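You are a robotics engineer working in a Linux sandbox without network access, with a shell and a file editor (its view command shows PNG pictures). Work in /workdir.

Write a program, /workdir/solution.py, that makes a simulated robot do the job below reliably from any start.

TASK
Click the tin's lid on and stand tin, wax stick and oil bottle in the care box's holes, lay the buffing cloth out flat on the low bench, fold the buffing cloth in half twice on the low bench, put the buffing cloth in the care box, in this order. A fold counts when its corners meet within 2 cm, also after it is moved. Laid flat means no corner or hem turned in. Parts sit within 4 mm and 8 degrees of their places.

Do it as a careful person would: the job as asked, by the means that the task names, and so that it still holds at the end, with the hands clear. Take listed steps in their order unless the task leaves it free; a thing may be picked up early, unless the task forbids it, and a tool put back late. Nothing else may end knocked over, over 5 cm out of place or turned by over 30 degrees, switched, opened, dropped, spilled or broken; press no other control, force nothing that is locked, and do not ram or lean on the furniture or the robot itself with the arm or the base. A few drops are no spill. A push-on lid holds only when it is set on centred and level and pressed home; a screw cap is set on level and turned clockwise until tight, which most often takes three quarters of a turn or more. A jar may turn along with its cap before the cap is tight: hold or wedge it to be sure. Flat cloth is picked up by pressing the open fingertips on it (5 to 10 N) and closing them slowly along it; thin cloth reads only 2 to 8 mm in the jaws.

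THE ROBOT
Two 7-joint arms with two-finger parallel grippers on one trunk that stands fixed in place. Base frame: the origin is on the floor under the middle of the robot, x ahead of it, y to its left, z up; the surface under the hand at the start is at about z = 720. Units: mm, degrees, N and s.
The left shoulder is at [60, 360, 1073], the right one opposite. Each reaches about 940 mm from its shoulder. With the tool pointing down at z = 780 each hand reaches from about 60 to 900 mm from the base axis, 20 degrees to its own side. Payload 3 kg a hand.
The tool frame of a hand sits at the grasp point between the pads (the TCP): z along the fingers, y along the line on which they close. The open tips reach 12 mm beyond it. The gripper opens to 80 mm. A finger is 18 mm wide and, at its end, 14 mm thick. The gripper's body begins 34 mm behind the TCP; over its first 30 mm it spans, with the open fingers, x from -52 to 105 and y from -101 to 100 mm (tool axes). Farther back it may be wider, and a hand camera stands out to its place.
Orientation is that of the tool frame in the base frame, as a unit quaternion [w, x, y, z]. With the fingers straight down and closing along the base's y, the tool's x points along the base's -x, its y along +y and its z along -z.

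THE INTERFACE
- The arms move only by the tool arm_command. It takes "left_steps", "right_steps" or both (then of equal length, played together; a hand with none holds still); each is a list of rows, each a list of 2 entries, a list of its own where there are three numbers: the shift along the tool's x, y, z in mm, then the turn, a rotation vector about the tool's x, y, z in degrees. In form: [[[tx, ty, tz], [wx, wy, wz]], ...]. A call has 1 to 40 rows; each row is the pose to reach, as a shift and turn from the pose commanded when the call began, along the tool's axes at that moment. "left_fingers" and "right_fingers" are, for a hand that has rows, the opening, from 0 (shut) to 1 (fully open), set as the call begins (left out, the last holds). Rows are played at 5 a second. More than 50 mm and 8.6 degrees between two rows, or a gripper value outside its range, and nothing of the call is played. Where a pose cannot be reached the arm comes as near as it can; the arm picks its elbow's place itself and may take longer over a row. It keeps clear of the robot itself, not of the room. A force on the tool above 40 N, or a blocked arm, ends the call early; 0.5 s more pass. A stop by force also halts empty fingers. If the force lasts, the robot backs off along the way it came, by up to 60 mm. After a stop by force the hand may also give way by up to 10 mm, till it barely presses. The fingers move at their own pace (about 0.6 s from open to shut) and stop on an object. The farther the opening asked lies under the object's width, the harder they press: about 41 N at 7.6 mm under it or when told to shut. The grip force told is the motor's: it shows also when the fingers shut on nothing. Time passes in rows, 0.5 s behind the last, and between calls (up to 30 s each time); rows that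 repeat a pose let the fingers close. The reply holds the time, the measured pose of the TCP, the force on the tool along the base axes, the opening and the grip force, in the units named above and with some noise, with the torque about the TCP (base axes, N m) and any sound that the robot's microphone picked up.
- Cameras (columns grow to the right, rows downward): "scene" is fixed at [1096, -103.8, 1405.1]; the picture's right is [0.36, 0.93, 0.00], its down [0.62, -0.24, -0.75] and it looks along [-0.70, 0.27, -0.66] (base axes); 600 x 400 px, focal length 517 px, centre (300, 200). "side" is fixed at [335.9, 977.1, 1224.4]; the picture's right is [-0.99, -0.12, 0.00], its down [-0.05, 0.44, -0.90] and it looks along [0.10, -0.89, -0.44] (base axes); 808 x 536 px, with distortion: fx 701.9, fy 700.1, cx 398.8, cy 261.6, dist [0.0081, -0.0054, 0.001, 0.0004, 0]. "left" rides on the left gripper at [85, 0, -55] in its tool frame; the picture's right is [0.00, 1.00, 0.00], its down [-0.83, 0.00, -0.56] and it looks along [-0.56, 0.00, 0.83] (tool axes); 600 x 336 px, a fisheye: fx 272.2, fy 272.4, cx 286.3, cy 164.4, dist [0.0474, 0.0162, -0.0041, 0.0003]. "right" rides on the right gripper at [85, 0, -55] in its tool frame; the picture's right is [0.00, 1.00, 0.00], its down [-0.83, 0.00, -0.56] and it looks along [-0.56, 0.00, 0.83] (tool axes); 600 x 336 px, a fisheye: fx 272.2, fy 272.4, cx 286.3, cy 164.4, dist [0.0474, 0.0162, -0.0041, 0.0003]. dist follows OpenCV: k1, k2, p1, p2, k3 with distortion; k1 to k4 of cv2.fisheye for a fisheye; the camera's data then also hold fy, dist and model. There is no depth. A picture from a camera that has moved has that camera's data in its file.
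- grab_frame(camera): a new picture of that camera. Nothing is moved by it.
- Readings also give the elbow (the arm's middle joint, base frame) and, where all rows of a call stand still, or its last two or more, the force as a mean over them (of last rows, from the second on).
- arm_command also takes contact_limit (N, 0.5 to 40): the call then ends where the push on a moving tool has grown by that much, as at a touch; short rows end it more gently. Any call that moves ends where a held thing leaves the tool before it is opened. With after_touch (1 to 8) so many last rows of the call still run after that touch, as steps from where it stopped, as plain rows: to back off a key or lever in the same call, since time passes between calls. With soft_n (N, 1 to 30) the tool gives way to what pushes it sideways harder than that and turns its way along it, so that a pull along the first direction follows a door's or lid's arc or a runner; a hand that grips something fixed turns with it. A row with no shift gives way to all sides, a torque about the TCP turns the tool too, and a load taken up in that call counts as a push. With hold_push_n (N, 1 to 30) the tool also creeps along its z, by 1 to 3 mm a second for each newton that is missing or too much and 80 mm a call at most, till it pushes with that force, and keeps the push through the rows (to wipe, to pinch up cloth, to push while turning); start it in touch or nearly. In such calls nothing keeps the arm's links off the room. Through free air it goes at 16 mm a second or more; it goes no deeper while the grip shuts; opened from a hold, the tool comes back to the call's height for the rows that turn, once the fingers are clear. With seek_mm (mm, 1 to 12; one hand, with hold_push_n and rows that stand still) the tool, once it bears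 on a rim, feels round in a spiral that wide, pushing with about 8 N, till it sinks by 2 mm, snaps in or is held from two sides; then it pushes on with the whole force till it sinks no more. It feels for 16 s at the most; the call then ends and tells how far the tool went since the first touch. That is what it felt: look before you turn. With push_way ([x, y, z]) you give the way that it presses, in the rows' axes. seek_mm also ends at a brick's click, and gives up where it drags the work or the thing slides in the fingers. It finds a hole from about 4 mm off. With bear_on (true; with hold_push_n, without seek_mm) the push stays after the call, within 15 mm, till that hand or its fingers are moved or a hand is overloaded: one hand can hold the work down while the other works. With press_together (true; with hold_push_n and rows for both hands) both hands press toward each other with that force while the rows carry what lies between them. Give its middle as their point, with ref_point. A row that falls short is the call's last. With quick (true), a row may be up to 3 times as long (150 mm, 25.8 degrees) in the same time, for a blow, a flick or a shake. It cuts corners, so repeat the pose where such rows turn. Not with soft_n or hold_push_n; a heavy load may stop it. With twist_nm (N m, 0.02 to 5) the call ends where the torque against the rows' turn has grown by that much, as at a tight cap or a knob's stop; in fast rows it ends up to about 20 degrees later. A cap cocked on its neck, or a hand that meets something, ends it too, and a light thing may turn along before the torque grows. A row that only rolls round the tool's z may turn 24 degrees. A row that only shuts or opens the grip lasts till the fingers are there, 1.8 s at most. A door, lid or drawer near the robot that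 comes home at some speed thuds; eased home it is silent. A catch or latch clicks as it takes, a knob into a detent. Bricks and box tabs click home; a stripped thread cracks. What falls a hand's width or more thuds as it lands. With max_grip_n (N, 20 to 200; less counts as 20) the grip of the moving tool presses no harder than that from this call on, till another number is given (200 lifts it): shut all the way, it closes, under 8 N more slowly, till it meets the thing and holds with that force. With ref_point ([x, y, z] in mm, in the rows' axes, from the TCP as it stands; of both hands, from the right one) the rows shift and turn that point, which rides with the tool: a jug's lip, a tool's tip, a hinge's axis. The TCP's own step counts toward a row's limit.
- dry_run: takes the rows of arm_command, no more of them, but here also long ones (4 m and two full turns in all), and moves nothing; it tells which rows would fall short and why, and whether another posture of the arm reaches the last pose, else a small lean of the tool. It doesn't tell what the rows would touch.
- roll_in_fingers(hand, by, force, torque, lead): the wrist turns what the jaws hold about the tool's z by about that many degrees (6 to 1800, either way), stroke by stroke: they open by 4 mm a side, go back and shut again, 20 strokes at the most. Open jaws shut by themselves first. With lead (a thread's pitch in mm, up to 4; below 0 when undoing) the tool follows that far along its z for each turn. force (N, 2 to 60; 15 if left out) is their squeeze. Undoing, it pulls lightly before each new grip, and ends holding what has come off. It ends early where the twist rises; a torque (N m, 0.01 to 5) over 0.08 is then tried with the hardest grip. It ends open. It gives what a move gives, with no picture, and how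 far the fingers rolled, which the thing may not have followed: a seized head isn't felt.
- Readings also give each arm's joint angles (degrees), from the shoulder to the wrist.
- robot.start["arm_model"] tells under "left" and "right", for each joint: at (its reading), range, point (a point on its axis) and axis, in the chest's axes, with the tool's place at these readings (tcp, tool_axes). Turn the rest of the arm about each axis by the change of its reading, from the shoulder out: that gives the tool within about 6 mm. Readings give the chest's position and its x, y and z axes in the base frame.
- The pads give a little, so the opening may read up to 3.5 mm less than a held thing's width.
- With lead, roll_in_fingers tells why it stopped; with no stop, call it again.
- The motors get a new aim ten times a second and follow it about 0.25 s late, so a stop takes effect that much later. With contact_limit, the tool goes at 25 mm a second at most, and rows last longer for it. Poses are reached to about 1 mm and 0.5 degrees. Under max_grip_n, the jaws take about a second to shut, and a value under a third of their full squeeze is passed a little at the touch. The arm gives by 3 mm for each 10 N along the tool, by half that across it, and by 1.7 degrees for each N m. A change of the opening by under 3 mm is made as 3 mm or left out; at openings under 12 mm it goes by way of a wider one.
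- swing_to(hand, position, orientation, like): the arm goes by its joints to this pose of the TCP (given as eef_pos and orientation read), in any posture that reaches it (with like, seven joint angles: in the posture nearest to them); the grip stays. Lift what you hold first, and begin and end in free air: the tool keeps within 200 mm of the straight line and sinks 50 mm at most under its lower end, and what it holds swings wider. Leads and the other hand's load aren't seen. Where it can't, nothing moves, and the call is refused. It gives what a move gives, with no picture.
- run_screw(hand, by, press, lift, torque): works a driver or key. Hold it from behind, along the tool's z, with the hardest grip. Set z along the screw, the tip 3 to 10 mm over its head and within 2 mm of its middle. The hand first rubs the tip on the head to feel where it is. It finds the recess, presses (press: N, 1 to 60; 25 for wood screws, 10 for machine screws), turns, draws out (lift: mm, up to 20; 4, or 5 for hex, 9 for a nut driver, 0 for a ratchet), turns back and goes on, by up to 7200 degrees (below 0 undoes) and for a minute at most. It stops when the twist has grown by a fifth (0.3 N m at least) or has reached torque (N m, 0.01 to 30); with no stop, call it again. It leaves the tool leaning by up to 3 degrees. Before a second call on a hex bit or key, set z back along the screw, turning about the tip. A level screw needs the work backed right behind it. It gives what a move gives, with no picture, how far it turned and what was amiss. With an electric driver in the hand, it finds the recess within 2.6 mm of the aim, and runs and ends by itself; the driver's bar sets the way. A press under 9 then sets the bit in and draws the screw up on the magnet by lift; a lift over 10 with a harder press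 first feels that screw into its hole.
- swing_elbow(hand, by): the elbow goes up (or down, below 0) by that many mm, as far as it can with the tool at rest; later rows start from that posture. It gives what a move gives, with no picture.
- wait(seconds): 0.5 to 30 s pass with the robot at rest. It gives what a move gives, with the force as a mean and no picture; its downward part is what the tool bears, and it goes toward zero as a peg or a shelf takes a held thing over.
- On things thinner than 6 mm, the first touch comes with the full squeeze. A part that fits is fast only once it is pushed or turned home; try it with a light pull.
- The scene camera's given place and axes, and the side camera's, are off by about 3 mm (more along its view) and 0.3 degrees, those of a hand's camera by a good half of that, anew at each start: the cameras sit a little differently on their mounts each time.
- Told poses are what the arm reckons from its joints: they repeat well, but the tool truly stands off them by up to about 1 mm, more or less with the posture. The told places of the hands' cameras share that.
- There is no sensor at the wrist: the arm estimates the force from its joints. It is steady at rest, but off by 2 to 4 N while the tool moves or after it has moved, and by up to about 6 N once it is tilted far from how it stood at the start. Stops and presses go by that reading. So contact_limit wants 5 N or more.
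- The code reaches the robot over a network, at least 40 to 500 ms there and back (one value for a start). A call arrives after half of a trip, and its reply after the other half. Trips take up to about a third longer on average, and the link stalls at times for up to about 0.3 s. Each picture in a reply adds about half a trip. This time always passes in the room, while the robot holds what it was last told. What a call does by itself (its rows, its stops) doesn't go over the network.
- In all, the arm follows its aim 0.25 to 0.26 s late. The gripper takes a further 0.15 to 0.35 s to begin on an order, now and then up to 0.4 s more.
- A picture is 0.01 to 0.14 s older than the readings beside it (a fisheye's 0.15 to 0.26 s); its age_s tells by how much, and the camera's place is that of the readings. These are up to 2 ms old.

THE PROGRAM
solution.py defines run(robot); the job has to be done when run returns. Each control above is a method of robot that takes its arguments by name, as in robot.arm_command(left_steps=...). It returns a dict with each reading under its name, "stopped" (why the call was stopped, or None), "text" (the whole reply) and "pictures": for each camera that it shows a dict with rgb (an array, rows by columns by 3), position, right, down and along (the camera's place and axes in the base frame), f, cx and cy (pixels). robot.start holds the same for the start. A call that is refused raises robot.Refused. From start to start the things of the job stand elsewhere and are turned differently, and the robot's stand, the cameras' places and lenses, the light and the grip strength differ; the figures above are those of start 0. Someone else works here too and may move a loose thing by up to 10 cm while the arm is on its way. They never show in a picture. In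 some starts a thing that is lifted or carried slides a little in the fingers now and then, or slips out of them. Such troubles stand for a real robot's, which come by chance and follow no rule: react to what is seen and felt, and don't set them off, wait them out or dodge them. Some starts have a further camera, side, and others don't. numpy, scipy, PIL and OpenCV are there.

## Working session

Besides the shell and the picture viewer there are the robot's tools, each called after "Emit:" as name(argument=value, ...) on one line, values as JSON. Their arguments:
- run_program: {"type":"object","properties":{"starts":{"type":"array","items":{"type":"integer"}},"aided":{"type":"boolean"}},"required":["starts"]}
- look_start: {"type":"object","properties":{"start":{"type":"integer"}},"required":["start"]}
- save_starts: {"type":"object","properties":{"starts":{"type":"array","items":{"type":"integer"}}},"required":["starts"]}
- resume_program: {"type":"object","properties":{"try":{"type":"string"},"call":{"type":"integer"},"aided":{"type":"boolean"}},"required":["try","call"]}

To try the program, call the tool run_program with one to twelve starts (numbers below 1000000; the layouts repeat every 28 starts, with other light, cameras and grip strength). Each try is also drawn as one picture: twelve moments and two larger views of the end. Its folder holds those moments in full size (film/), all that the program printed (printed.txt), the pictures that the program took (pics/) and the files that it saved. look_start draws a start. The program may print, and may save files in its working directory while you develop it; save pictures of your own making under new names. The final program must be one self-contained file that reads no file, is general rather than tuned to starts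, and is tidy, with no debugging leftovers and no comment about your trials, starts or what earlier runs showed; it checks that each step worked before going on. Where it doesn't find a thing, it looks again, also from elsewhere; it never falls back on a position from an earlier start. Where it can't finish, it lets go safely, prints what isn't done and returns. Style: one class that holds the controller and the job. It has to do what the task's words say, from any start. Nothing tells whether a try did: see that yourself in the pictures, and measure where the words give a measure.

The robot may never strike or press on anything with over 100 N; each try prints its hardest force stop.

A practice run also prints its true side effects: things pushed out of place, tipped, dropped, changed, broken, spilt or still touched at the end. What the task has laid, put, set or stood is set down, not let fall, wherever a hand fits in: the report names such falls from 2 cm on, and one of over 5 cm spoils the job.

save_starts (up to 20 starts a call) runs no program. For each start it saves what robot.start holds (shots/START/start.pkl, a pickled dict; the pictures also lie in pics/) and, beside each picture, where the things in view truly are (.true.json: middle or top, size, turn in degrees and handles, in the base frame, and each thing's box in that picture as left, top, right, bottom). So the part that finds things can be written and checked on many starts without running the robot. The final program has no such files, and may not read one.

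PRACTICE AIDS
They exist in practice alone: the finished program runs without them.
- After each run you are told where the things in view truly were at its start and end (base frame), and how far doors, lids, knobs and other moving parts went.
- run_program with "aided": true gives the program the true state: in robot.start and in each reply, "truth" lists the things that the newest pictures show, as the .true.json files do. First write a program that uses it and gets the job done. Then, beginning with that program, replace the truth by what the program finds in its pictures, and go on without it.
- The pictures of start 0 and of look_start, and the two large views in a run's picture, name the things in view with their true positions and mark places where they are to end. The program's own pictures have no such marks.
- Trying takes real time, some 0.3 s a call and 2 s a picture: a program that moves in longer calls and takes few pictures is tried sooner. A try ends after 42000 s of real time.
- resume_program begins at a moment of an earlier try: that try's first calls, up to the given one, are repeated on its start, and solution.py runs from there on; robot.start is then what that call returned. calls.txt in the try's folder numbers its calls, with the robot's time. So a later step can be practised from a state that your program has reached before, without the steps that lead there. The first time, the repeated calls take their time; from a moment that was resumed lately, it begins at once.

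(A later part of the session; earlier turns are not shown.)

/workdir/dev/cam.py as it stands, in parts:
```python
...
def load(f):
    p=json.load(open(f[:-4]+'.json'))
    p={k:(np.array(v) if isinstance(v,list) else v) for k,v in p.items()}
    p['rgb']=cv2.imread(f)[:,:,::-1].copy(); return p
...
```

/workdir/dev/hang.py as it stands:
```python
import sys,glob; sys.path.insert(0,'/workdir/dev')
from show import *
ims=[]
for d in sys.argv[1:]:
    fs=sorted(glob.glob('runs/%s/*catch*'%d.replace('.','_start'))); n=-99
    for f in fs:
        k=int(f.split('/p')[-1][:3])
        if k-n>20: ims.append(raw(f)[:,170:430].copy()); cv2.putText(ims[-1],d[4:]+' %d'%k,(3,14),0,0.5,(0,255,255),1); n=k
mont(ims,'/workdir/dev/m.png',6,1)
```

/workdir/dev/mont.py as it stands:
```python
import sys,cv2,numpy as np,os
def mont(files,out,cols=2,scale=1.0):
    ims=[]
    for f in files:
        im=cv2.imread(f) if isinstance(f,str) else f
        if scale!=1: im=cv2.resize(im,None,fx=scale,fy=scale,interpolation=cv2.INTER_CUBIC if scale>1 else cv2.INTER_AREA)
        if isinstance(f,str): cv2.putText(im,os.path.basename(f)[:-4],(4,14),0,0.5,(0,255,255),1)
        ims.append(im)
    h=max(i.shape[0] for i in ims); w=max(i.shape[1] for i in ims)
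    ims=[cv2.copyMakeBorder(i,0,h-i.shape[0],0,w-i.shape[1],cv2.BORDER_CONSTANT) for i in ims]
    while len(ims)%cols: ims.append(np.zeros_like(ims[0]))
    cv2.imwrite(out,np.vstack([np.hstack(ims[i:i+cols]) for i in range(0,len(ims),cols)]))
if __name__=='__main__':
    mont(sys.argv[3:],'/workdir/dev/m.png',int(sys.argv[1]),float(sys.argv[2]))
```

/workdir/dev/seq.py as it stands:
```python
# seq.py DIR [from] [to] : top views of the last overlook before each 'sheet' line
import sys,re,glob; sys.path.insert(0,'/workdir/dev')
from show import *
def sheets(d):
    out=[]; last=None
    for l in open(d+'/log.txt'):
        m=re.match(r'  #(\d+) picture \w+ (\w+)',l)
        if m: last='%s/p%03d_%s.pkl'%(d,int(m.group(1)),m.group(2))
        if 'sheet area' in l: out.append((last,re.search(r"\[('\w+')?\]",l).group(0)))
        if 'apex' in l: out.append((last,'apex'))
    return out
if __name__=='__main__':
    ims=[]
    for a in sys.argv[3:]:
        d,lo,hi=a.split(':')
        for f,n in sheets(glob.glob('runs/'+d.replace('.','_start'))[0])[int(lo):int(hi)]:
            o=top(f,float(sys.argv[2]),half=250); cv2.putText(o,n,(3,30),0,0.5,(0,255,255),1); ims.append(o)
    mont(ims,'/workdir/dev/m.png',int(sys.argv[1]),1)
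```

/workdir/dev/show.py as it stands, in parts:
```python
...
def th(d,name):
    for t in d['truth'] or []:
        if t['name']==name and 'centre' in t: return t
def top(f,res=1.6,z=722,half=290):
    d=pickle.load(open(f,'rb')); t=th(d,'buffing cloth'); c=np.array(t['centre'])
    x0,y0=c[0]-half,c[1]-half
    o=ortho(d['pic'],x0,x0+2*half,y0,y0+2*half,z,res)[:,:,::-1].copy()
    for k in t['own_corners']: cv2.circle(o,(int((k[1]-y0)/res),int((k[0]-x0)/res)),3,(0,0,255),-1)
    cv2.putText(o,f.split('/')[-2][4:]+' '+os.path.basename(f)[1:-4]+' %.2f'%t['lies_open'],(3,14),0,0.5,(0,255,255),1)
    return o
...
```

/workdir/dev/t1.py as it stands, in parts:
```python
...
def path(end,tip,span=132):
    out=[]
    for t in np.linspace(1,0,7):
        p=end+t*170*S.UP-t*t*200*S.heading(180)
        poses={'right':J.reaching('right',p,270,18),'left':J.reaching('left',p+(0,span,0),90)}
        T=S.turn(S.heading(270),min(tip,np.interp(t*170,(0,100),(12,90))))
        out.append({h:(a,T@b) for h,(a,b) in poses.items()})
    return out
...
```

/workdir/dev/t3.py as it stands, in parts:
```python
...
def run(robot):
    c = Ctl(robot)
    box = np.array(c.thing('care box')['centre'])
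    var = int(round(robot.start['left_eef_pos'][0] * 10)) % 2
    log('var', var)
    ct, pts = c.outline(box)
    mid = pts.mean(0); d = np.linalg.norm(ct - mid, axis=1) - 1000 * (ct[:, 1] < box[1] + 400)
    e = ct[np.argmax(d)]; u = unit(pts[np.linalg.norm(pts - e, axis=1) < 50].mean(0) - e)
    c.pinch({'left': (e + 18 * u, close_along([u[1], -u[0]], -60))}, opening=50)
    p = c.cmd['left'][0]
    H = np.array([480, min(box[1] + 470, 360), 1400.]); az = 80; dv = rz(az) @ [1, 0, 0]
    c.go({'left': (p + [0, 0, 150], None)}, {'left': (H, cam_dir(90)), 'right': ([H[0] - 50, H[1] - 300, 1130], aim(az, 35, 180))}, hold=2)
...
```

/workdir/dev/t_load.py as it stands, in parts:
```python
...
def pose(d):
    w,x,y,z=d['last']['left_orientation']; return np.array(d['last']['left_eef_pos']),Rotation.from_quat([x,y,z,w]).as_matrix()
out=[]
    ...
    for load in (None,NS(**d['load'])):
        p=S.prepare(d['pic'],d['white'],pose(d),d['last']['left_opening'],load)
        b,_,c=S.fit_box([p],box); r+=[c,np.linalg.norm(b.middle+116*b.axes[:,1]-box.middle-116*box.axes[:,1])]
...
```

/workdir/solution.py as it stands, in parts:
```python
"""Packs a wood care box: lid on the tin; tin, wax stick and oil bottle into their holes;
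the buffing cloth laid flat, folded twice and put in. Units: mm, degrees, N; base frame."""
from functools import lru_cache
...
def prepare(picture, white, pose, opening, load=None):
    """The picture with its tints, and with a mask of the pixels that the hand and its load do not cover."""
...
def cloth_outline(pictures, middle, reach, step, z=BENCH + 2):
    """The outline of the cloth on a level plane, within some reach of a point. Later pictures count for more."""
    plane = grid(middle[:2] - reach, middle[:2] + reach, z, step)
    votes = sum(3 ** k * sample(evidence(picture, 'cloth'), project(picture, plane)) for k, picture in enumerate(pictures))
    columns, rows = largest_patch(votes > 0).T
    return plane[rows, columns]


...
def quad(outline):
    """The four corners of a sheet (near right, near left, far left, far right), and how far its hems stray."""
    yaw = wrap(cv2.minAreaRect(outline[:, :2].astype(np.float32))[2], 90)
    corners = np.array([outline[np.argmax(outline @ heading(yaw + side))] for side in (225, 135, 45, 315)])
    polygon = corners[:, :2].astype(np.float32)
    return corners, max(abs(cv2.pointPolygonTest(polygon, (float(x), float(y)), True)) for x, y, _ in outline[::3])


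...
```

View /workdir/dev/m.png

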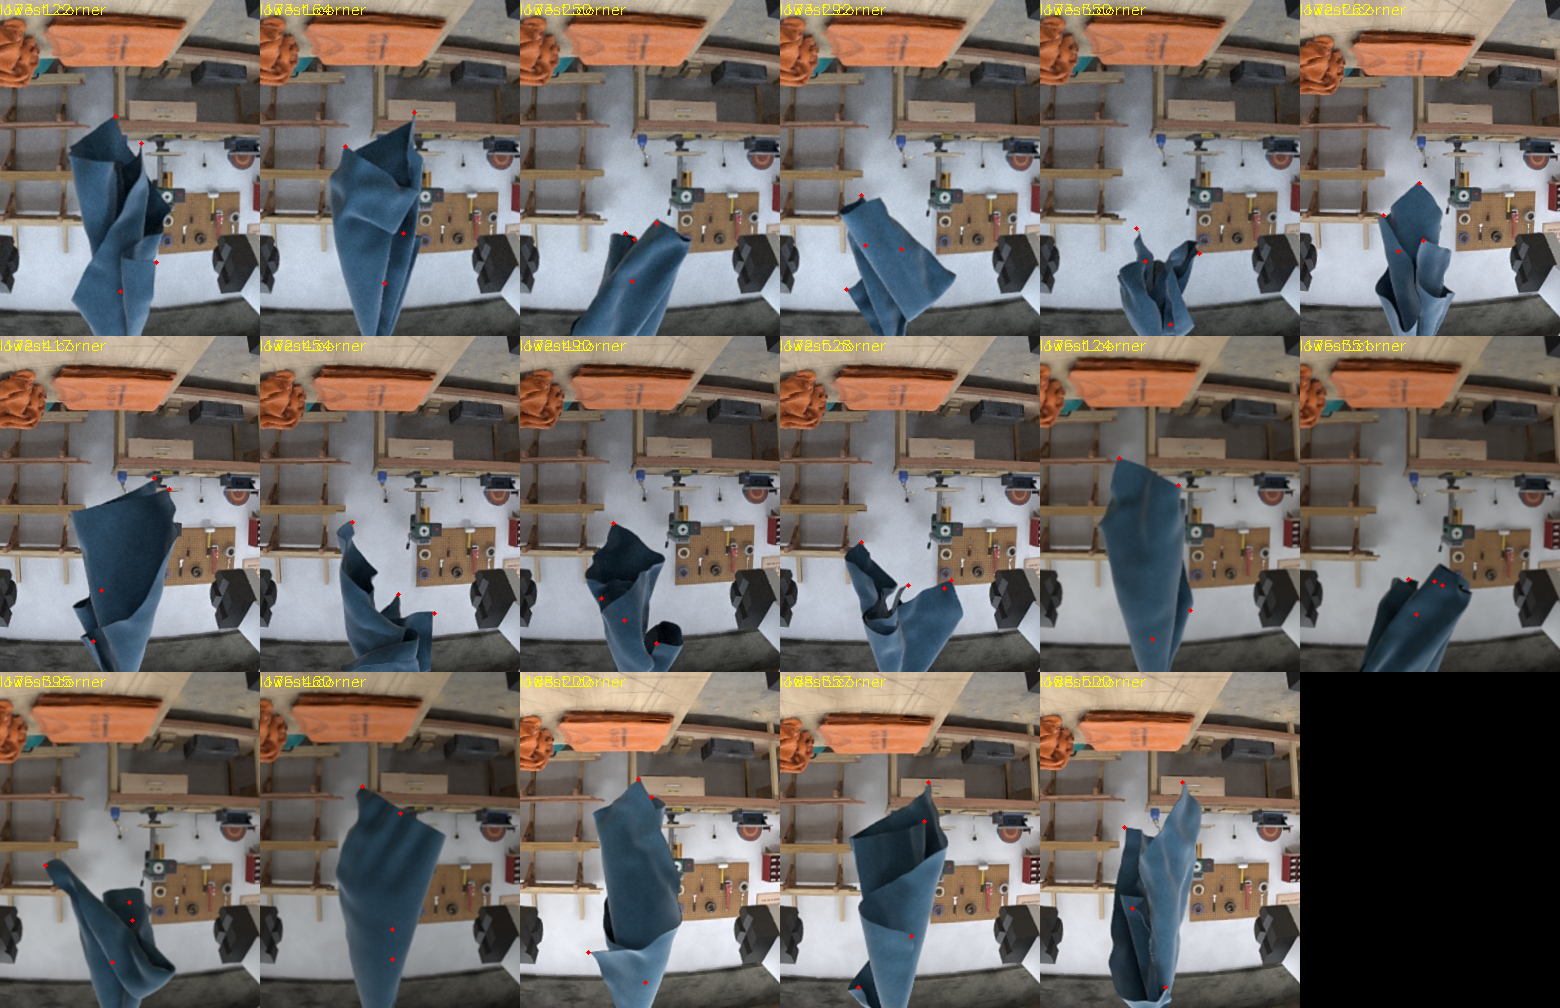

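```bash
cd /workdir && grep -n -i -A9 "def shake" src_bak_015/*.py src_bak_020/*.py | cut -c1-170 | head -30; grep -n "shake" src_bak_020/*.py | cut -c1-170; for d in runs/015_start*; do echo "$(head -1 $d/log.txt | cut -c10-20) $(grep -E "sheet" $d/log.txt | sed -E "s/.*area ([0-9.]+).*stray [0-9]+ (\S+) .*/\1\2/" | tr -d "[]'" | tr '\n' ' ' | cut -c1-170)"; done
```

```text
src_bak_015/h_cloth.py:144:    def shake(self):
src_bak_015/h_cloth.py-145-        """Shakes the hanging cloth, so that what is turned in falls out."""
src_bak_015/h_cloth.py-146-        self.play({hand: [(position + (45 * k, 0, 0), axes) for k in (-2, 0, -2, 0, -2, -1, 0, 0, 0, 0)]
src_bak_015/h_cloth.py-147-                   for hand, (position, axes) in self.aim.items()}, quick=True)
src_bak_015/h_cloth.py-148-
src_bak_015/h_cloth.py-149-    def peek(self, note):  #D
src_bak_015/h_cloth.py-150-        reply = self.robot.grab_frame(camera='scene'); DEV.n += 1; DEV.truth = reply.get('truth')  #D
src_bak_015/h_cloth.py-151-        t = true('cloth'); log('    peek', DEV.n, note, t and np.array(t['own_corners']).astype(int).tolist())  #D
src_bak_015/h_cloth.py-152-
src_bak_015/h_cloth.py-153-    def farthest(self, reach):
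--
src_bak_020/h_cloth.py:144:    def shake(self):
src_bak_020/h_cloth.py-145-        """Shakes the hanging cloth, so that what is turned in falls out."""
src_bak_020/h_cloth.py-146-        self.play({hand: [(position + (45 * k, 0, 0), axes) for k in (-2, 0, -2, 0, -2, -1, 0, 0, 0, 0)]
src_bak_020/h_cloth.py-147-                   for hand, (position, axes) in self.aim.items()}, quick=True)
src_bak_020/h_cloth.py-148-
src_bak_020/h_cloth.py-149-    def peek(self, note):  #D
src_bak_020/h_cloth.py-150-        reply = self.robot.grab_frame(camera='scene'); DEV.n += 1; DEV.truth = reply.get('truth')  #D
src_bak_020/h_cloth.py-151-        t = true('cloth'); log('    peek', DEV.n, note, t and np.array(t['own_corners']).astype(int).tolist())  #D
src_bak_020/h_cloth.py-152-
src_bak_020/h_cloth.py-153-    def farthest(self, reach):
src_bak_020/h_cloth.py:119:    def lay(self, end, way, hang, span, along=90, travel=None, first=(), shake=False):
src_bak_020/h_cloth.py:131:        if shake:
src_bak_020/h_cloth.py:133:            self.peek('before shake')  #D
src_bak_020/h_cloth.py:134:            self.shake()
src_bak_020/h_cloth.py:135:            self.peek('after shake')  #D
src_bak_020/h_cloth.py:144:    def shake(self):
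src_bak_020/h_cloth.py:282:        self.lay(start + (275, 0, -325), 0, 315, span, travel=290, shake=DEV.shake)
src_bak_020/h_cloth.py:288:        self.lay(self.near_end(hang), 180, hang, span, first=[self.lifted(SHOULDER, 90)], shake=DEV.shake)
'shake': 0, 0.21 0.22miss 0.19 0.58out 0.25 0.29 0.43 
'shake': 1, 0.17 0.18miss 0.51out 0.31 0.58out 0.95in 
'shake': 0, 0.27 0.67out 0.95in 1.00smooth 
'shake': 1, 0.19 0.25 0.67out 0.92in 1.00smooth 
'shake': 0, 0.24 0.66out 0.97in 1.01smooth 0.27 
'shake': 1, 0.16 0.73out 0.92in 0.20smooth 0.29 0.36 0.37 
'shake': 0, 0.26 
'shake': 1, 0.18 0.68out 0.96in 1.03smooth 
'shake': 0, 0.14 0.69out 0.56out 
'shake': 1, 0.27 0.32 0.60out 
'shake': 0, 0.19 0.25 0.64out 0.39out 
'shake': 1, 0.29 0.19 0.78out 0.69out 0.27 
```

```bash
cd /workdir && cat > dev/ov.py <<'E'
# outline overlay for 'sheet' pictures
import sys,glob; sys.path.insert(0,'/workdir/dev'); sys.path.insert(0,'/workdir')
from seq import *
import solution as S
S.log=lambda *a:None
ims=[]
for a in sys.argv[3:]:
    d,k=a.split(':'); f,n=sheets(glob.glob('runs/'+d.replace('.','_start'))[0])[int(k)]
    D=pickle.load(open(f,'rb')); t=th(D,'buffing cloth'); c=np.array(t['centre']); res=float(sys.argv[2]); half=210
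    pic=S.prepare(D['pic'],D['white'],None,80,None) if 0 else None
    L=D['last']; w,x,y,z=L['left_orientation']
    pic=S.prepare(D['pic'],D['white'],(np.array(L['left_eef_pos']),S.Rotation.from_quat([x,y,z,w]).as_matrix()),L['left_opening'],None)
    ol=S.cloth_outline([pic],c,420,1,722); q,st=S.quad(ol)
    o=top(f,res,half=half); P=lambda k:(int((k[1]-c[1]+half)/res),int((k[0]-c[0]+half)/res))
    for p in ol[::4]: cv2.circle(o,P(p),0,(0,255,0),-1)
    for p in q: cv2.circle(o,P(p),5,(255,255,255),1)
    ims.append(o)
mont(ims,'/workdir/dev/m.png',int(sys.argv[1]),1)
E
python dev/ov.py 3 0.85 021.179:4 021.170:6 021.180:13 021.177:13 021.185:17 021.172:5
```

```text
(no output)
```

View /workdir/dev/m.png

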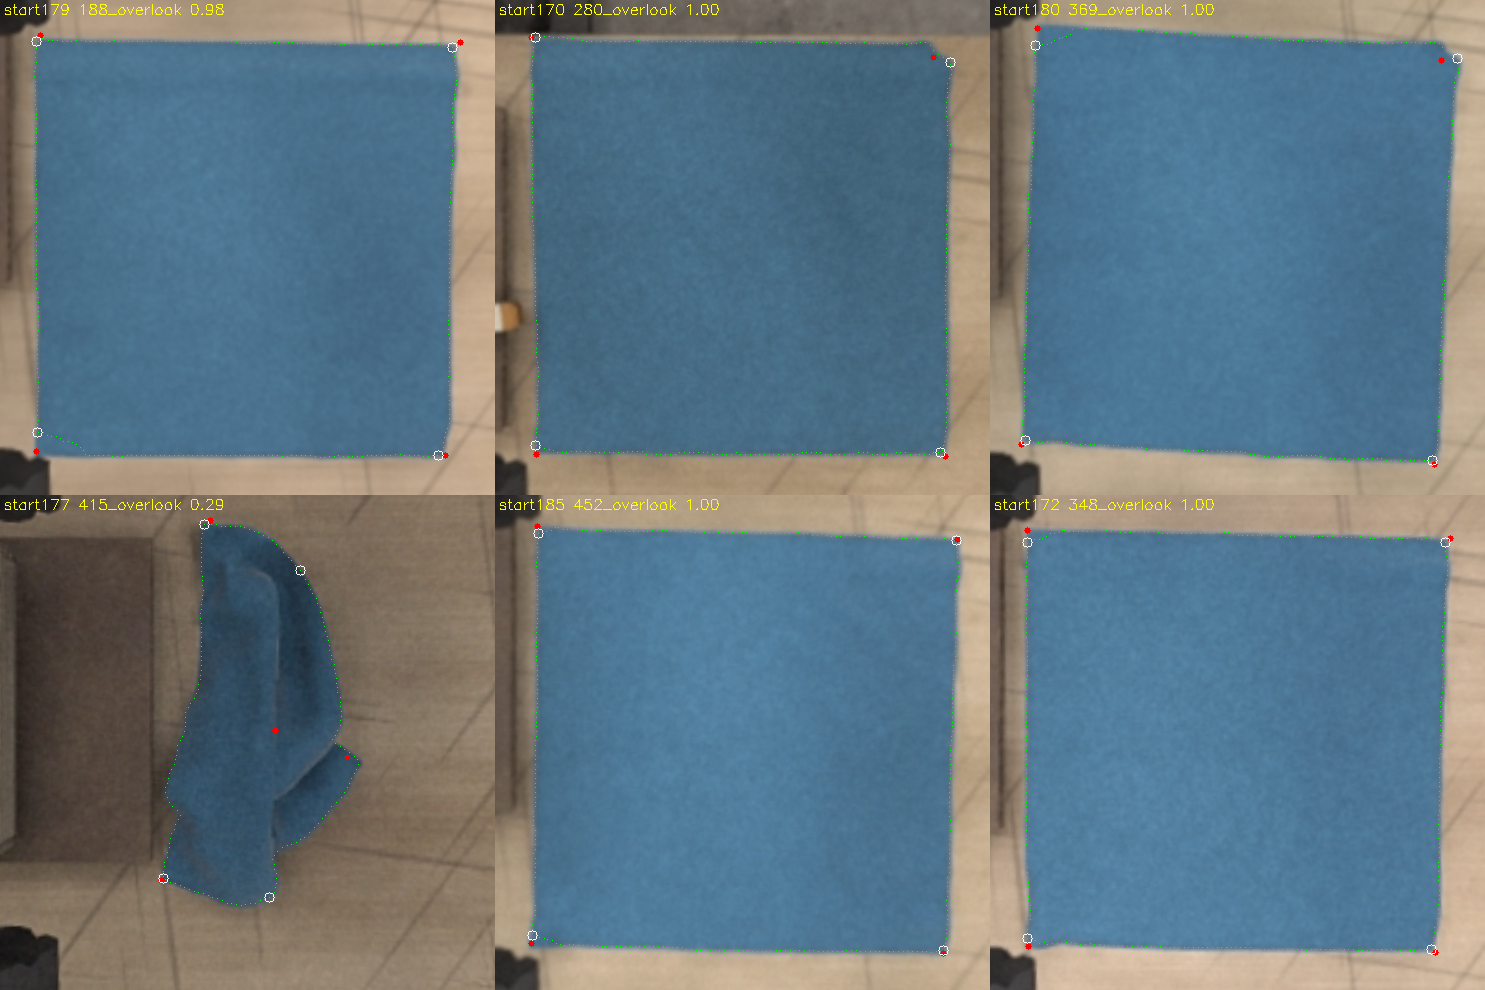

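```bash
cd /workdir
cat > dev/firstout.py <<'E'
import sys,glob; sys.path.insert(0,'/workdir/dev')
from seq import *
ims=[]
for d in sorted(glob.glob('runs/%s_start*'%sys.argv[1])):
    s=sheets(d)
    for (f,n),(g,m) in zip(s,s[1:]):
        if n=='apex' and 'out' in m: ims.append((top(f,2.0,half=200),top(g,2.0,half=200)))
lo,hi=int(sys.argv[2]),int(sys.argv[3])
print(len(ims)); mont([x for p in ims[lo:hi] for x in p],'/workdir/dev/m.png',8,1)
E
python dev/firstout.py 021 0 36
```

```text
34
```

View /workdir/dev/m.png

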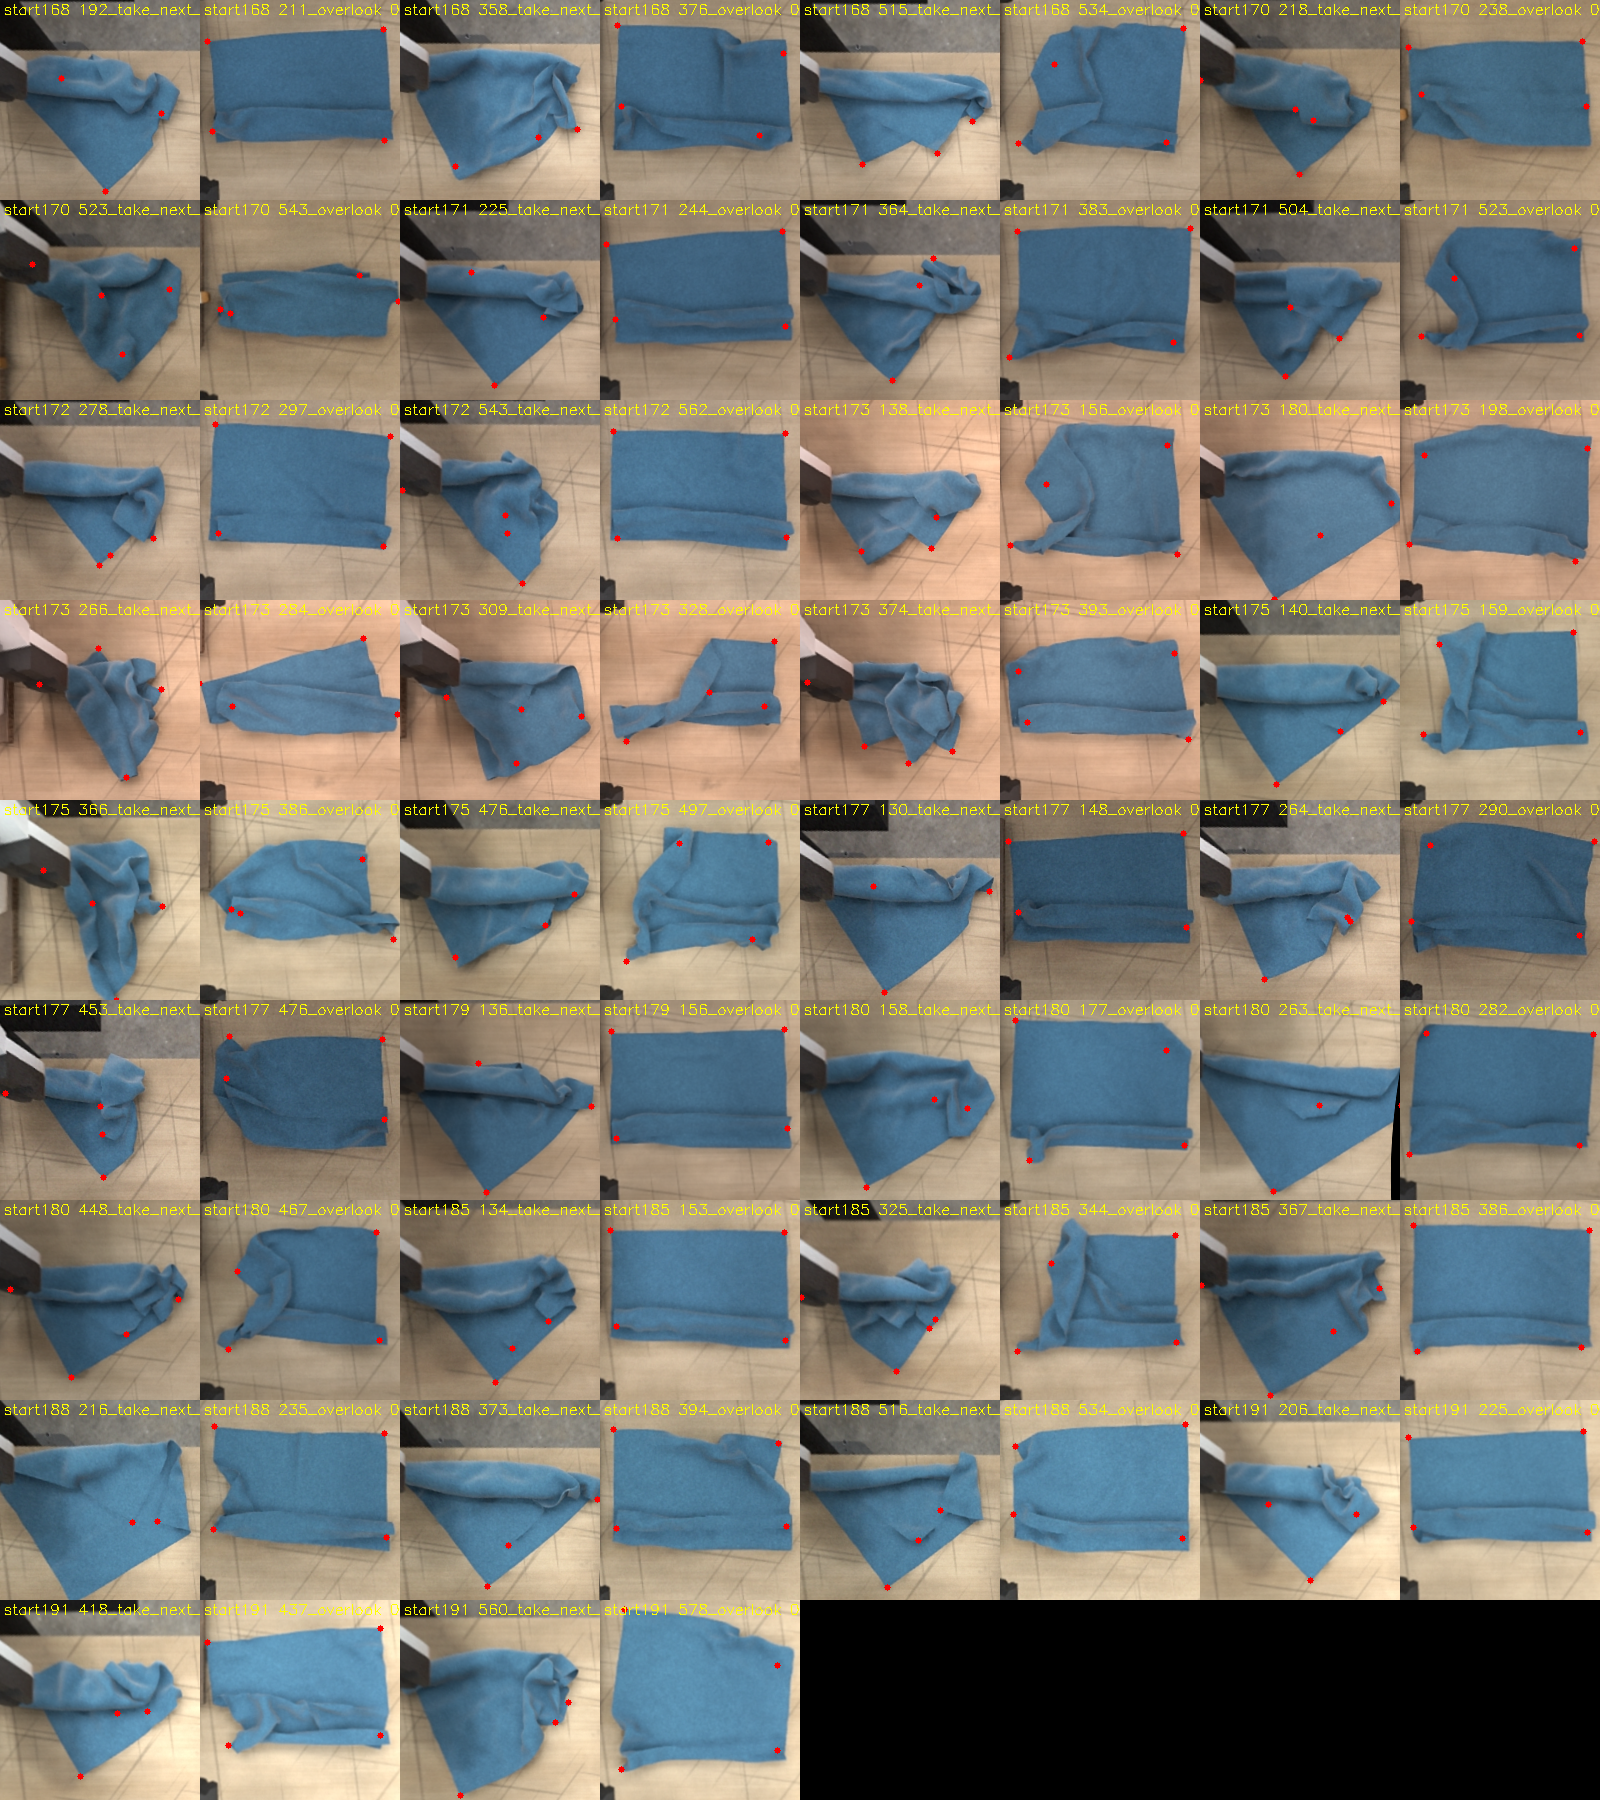

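```bash
cd /workdir
for d in runs/015_start*; do grep -E "peek|sheet" $d/log.txt | grep -A2 "before shake" | grep -v "^--" | sed -E -e 's/ +peek [0-9]+ //' -e 's/.*area ([0-9.]+).*stray [0-9]+ (\S+) .*sides (.*) diag.*/   => \1 \2 \3/' | cut -c1-130; done | head -48; grep -n -A22 "^def prepare" src/d_see.py | cut -c1-170;  grep -n -A14 "^def evidence" src/d_see.py | cut -c1-170
```

```text
before shake [[469, 315, 1100], [475, 658, 1084], [490, 656, 785], [505, 350, 867]]
after shake [[469, 314, 1101], [474, 658, 1084], [404, 659, 791], [438, 353, 859]]
hanging [[320, 312, 1082], [325, 658, 1060], [313, 652, 760], [335, 347, 843]]
before shake [[483, 664, 1093], [469, 324, 1106], [471, 329, 792], [488, 668, 790]]
after shake [[483, 664, 1094], [468, 324, 1106], [415, 330, 793], [424, 671, 792]]
hanging [[334, 664, 1073], [320, 323, 1085], [314, 329, 766], [325, 669, 766]]
before shake [[477, 660, 789], [494, 319, 792], [474, 318, 1079], [464, 665, 1083]]
after shake [[443, 660, 789], [450, 316, 792], [474, 318, 1080], [464, 665, 1083]]
hanging [[644, 653, 731], [660, 309, 749], [674, 330, 1026], [652, 665, 1027]]
before shake [[520, 107, 1108], [508, 129, 805], [537, 457, 786], [522, 455, 1084]]
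after shake [[519, 107, 1108], [489, 127, 805], [529, 462, 785], [522, 456, 1083]]
hanging [[405, 107, 1085], [393, 124, 781], [425, 462, 763], [408, 456, 1061]]
before shake [[522, 103, 784], [516, 108, 1083], [516, 463, 1083], [532, 453, 785]]
after shake [[483, 104, 785], [516, 108, 1083], [518, 462, 1082], [501, 455, 786]]
hanging [[841, 98, 739], [838, 120, 1024], [825, 462, 1027], [783, 447, 734]]
before shake [[534, 631, 787], [524, 606, 1085], [518, 266, 1114], [559, 286, 788]]
after shake [[489, 630, 788], [527, 606, 1086], [519, 265, 1114], [519, 281, 785]]
hanging [[317, 629, 761], [320, 604, 1061], [311, 265, 1091], [336, 281, 759]]
before shake [[518, 616, 1083], [515, 607, 790], [553, 262, 790], [522, 269, 1081]]
after shake [[518, 617, 1082], [488, 607, 791], [524, 260, 787], [522, 268, 1081]]
hanging [[707, 617, 1027], [686, 596, 734], [753, 253, 745], [727, 282, 1027]]
before shake [[509, 169, 791], [519, 166, 1104], [528, 517, 1088], [534, 514, 787]]
after shake [[536, 164, 792], [520, 165, 1103], [529, 517, 1088], [550, 513, 787]]
hanging [[422, 163, 769], [405, 165, 1081], [414, 517, 1066], [432, 515, 765]]
before shake [[515, 162, 1084], [500, 164, 788], [510, 515, 785], [513, 518, 1084]]
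after shake [[515, 162, 1084], [544, 163, 787], [544, 519, 786], [515, 518, 1085]]
hanging [[801, 176, 1025], [785, 155, 746], [755, 508, 732], [786, 517, 1028]]
before shake [[549, 125, 832], [559, 416, 789], [535, 420, 1090], [534, 120, 1085]]
after shake [[471, 121, 822], [498, 424, 784], [535, 421, 1090], [535, 122, 1087]]
hanging [[410, 131, 797], [438, 420, 763], [420, 420, 1067], [420, 122, 1064]]
before shake [[566, 460, 792], [527, 428, 1083], [512, 121, 1056], [579, 158, 770]]
after shake [[504, 462, 788], [527, 428, 1083], [511, 122, 1055], [524, 134, 764]]
hanging [[441, 459, 766], [412, 428, 1060], [394, 123, 1034], [461, 147, 745]]
before shake [[509, 480, 787], [527, 467, 1084], [519, 117, 1108], [558, 190, 794]]
after shake [[492, 480, 787], [527, 467, 1083], [519, 117, 1108], [527, 161, 787]]
hanging [[424, 480, 763], [412, 467, 1060], [404, 117, 1085], [459, 153, 769]]
19:def prepare(picture, white, pose, opening, load=None):
20-    """The picture with its tints, and with a mask of the pixels that the hand and its load do not cover."""
21-    clear = np.zeros(picture['rgb'].shape[:2], np.float32)
22-    clear[2:-25, 2:-2] = 1
23-    covers = [[(x, side * (opening / 2 + y), z) for x in (-10, 10)
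24-               for y, z in ((0, 12), (13, 12), (0, -8), (28, -22), (28, -34), (12, -34))] for side in (-1, 1)]
25-    for points in covers + ([outside(load.name, load)] if load else []):
26-        hull = cv2.convexHull(project(picture, np.array(points) @ pose[1].T + pose[0]).round().astype(np.int32))
27-        cv2.fillConvexPoly(clear, hull, 0)
28-        cv2.polylines(clear, [hull], True, 0, 13)
29-    return dict(picture, clear=clear, tint=tint(picture['rgb']) - white)
30-
31-
32-def evidence(picture, colour):
33-    """From -1 (no) to 1 (yes) for each pixel: has it this colour? Greys are common, so they count for less."""
34-    if colour not in picture:
35-        u, v = picture['tint'][..., 0], picture['tint'][..., 1]
36-        if colour in ('grey', 'mirror'):
37-            doubt = np.clip(-0.5 * (u + 0.025), -0.012, 0.012) if colour == 'grey' else 0
38-            margin = np.minimum(0.24 - np.hypot(u + 0.07, v - 0.07), doubt)
39-        else:
40-            hue, tolerance, least = COLOURS[colour]
41-            saturation = np.hypot(u, v)
32:def evidence(picture, colour):
33-    """From -1 (no) to 1 (yes) for each pixel: has it this colour? Greys are common, so they count for less."""
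34-    if colour not in picture:
35-        u, v = picture['tint'][..., 0], picture['tint'][..., 1]
36-        if colour in ('grey', 'mirror'):
37-            doubt = np.clip(-0.5 * (u + 0.025), -0.012, 0.012) if colour == 'grey' else 0
38-            margin = np.minimum(0.24 - np.hypot(u + 0.07, v - 0.07), doubt)
39-        else:
40-            hue, tolerance, least = COLOURS[colour]
41-            saturation = np.hypot(u, v)
42-            off = np.abs(wrap(np.degrees(np.arctan2(v, u)) - hue))
43-            margin = np.minimum(saturation - least, np.radians(tolerance - off) * saturation)
44-        picture[colour] = (np.clip(margin / 0.04, -1, 1) * picture['clear']).astype(np.float32)
45-    return picture[colour]
46-
```

```bash
cd /workdir && awk '/== folded 350/{f=1} f{print} /== boxed/{exit}' runs/021_start188/log.txt | grep -v -E "corner \[|picture" | sed -e 's/rt=[0-9]* //' -e 's/ err \[[^]]*\] [0-9.]*//' | cut -c1-135 | tail -62 | awk 'NR>8' | grep -v -E " (r|l) t=.*n=(1[0-9]|[2-9][0-9]) +at .* op (79|80)"; python dev/show.py raw 3 0.88 runs/021_start188/p{308,320,321,326,327,337}_*.pkl
```

```text
     cloth [[659, 439, 723], [658, 433, 721], [649, 437, 721], [656, 443, 724]] top 745.0 open 0.25
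  == folded 175.0 [173. 172. 170. 173.] stray 8 TRUE open 0.25 top 745 sides [6, 10, 10, 5] diag [10, 11] z [3, 1, 1, 4]
  #307 l t=536.0 n=7  at [656. 404. 830.] F [-1. -1.  2.] op 79.7 J [-4, 32, 8, 112, -52, 52, -49]  
     cloth [[659, 439, 723], [658, 433, 721], [649, 437, 721], [656, 443, 724]] top 745.0 open 0.25
  == spread 7.1 TRUE spread 10 / 11 [[0, 0, 3], [-1, -6, 1], [-10, -2, 1], [-3, 4, 4]] top 745
  #309 r t=539.1 n=1 swing at [ 500. -360. 1100.] F [-1.  1.  0.] op 24.5 J [0, -20, 0, 135, 0, 64, 0]  
     cloth [[659, 439, 723], [658, 433, 721], [649, 437, 721], [656, 443, 724]] top 745.0 open 0.25
     cloth [[659, 439, 723], [658, 433, 721], [649, 437, 721], [656, 443, 724]] top 745.0 open 0.25
     cloth [[659, 439, 723], [658, 433, 721], [649, 437, 721], [656, 443, 724]] top 745.0 open 0.25
box [500.7 -29.3   0. ] -0.1 camera [ 0.2 -0. ] contrast 0.78
  #316 l t=554.1 n=2  at [506.  86. 950.] F [ 1. -1. -0.] op 79.7 J [-2, 7, 34, 131, -5, 44, -90]  
  #317 l t=557.1 n=1 swing at [ 521.   77. 1000.] F [-0. -1.  0.] op 79.7 J [33, 4, -1, 125, 0, 51, 2]  
  #318 r t=560.1 n=11  at [ 430.  -49. 1019.] F [-0.  0. -0.] op 24.5 J [25, -8, 15, 135, 2, 52, -41]  
  #319 r t=563.0 n=11  at [528. 283. 828.] F [-2.  1.  0.] op 60.5 J [39, 59, 19, 71, -5, 40, -46]  
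  #319 l t=563.0 n=11  at [511. 417. 826.] F [-1. -1.  1.] op 59.8 J [16, 14, -21, 146, 14, 22, -100]  
     cloth [[659, 439, 723], [658, 433, 721], [649, 437, 721], [656, 443, 724]] top 745.0 open 0.25
     cloth [[659, 439, 723], [658, 433, 721], [649, 437, 721], [656, 443, 724]] top 745.0 open 0.25
  #322 r t=565.2 n=4  at [517. 278. 742.] F [-2. -0.  0.] op 36.5 J [40, 67, 18, 70, -6, 33, -47]  
  #322 l t=565.2 n=4  at [502. 412. 742.] F [-0. -1.  1.] op 35.8 J [8, 28, -10, 143, 27, 10, -110]  
  #323 r t=567.1 n=6 hold_p at [517. 281. 738.] F [-3. -2.  7.] op 36.5 J [40, 68, 18, 68, -6, 33, -47]  
  #323 l t=567.1 n=6 hold_p at [502. 412. 737.] F [-2. -1.  8.] op 35.5 J [7, 29, -9, 143, 28, 9, -111]  
  #324 r t=569.6 n=2 hold_p at [517. 281. 738.] F [-3. -0.  9.] op 2.9 J [40, 68, 18, 68, -6, 33, -47]  
  #324 l t=569.6 n=2 hold_p at [502. 412. 737.] F [-2. -0.  8.] op 3.6 J [7, 29, -9, 143, 28, 9, -110]  
  #325 r t=570.8 n=2  at [516. 281. 750.] F [-3.  1.  0.] op 2.9 J [40, 66, 19, 70, -6, 34, -47]  
  #325 l t=570.8 n=2  at [502. 412. 752.] F [ 1. -0. -0.] op 3.6 J [9, 26, -11, 144, 26, 11, -109]  
    pinched 36 [2.9, 3.6]
     cloth [[657, 433, 722], [657, 428, 721], [648, 433, 721], [646, 439, 725]] top 760.0 open 0.22
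     cloth [[657, 433, 722], [657, 428, 721], [648, 433, 721], [646, 439, 725]] top 760.0 open 0.22
    spine grip TRUE spread 16 / 16 [[0, 0, 2], [0, -5, 1], [-9, 0, 1], [-11, 6, 5]] top 760
  #328 r t=577.8 n=26  at [ 588. -136.  936.] F [-1. -0.  0.] op 2.9 J [17, 10, 5, 135, -4, 18, -64]  
  #328 l t=577.8 n=26  at [589.  -6. 934.] F [-0. -1.  1.] op 3.6 J [25, 25, 11, 105, -6, 50, -52]  
  #329 r t=581.5 n=15  at [ 423. -135.  768.] F [-2.  0.  0.] op 2.9 J [-9, 27, 38, 151, 29, 2, -94]  
  #329 l t=581.5 n=15  at [423.  -6. 770.] F [-0. -1.  1.] op 3.6 J [36, 29, 8, 132, -10, 20, -38]  
  #330 l t=582.8 n=2  at [423.  -6. 770.] F [-1. -1.  1.] op 21.6 J [36, 29, 8, 132, -10, 20, -38]  
  #330 r t=582.8 n=2  at [ 423. -135.  768.] F [-1. -1.  1.] op 21.8 J [-10, 27, 39, 151, 29, 2, -94]  
  #331 l t=584.3 n=4  at [424.  -6. 840.] F [ 0. -1. -1.] op 21.6 J [33, 18, 11, 134, -7, 28, -40]  
  #331 r t=584.3 n=4  at [ 424. -135.  838.] F [-2.  0. -1.] op 21.8 J [-19, 12, 49, 153, 34, 14, -94]  
  #332 l t=585.7 n=2  at [424.  -6. 910.] F [-0. -1. -1.] op 21.6 J [31, 9, 14, 134, -3, 38, -43]  
  #332 r t=585.7 n=2  at [ 424. -136.  908.] F [-1.  1. -0.] op 21.8 J [-23, -7, 53, 153, 46, 32, -98]  
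  #333 l t=589.4 n=11  at [ 502.  422. 1049.] F [-0. -1.  1.] op 21.6 J [6, -16, -13, 139, -4, 57, -75]  
  #334 r t=590.5 n=2  at [ 424. -136.  950.] F [-2. -0. -1.] op 21.8 J [-18, -16, 47, 152, 46, 41, -97]  
  #335 r t=592.5 n=1 swing at [ 520.  -78. 1000.] F [-1.  1.  1.] op 21.8 J [9, 4, 23, 126, -2, 51, -47]  
  #336 r t=594.9 n=8  at [501.   0. 982.] F [-1. -0.  0.] op 79.7 J [26, 26, 24, 98, -31, 88, -30]  
     cloth [[584, -6, 748], [585, -8, 744], [573, 3, 744], [570, 7, 744]] top 773.0 open 0.26
  == folded 175.0 [178. 184. 162. 171.] stray 13 TRUE open 0.26 top 773 sides [5, 16, 5, 20] diag [15, 21] z [28, 24, 24, 24]
  #338 r t=597.1 n=6  at [583.  29. 854.] F [ 0. -1.  0.] op 79.7 J [30, 50, 19, 77, -37, 85, -30]  
     cloth [[584, -6, 748], [585, -8, 744], [573, 3, 744], [570, 7, 744]] top 773.0 open 0.26
  == spread 22.6 TRUE spread 21 / 21 [[0, 0, 28], [1, -2, 24], [-11, 9, 24], [-14, 13, 24]] top 773
  == boxed
```

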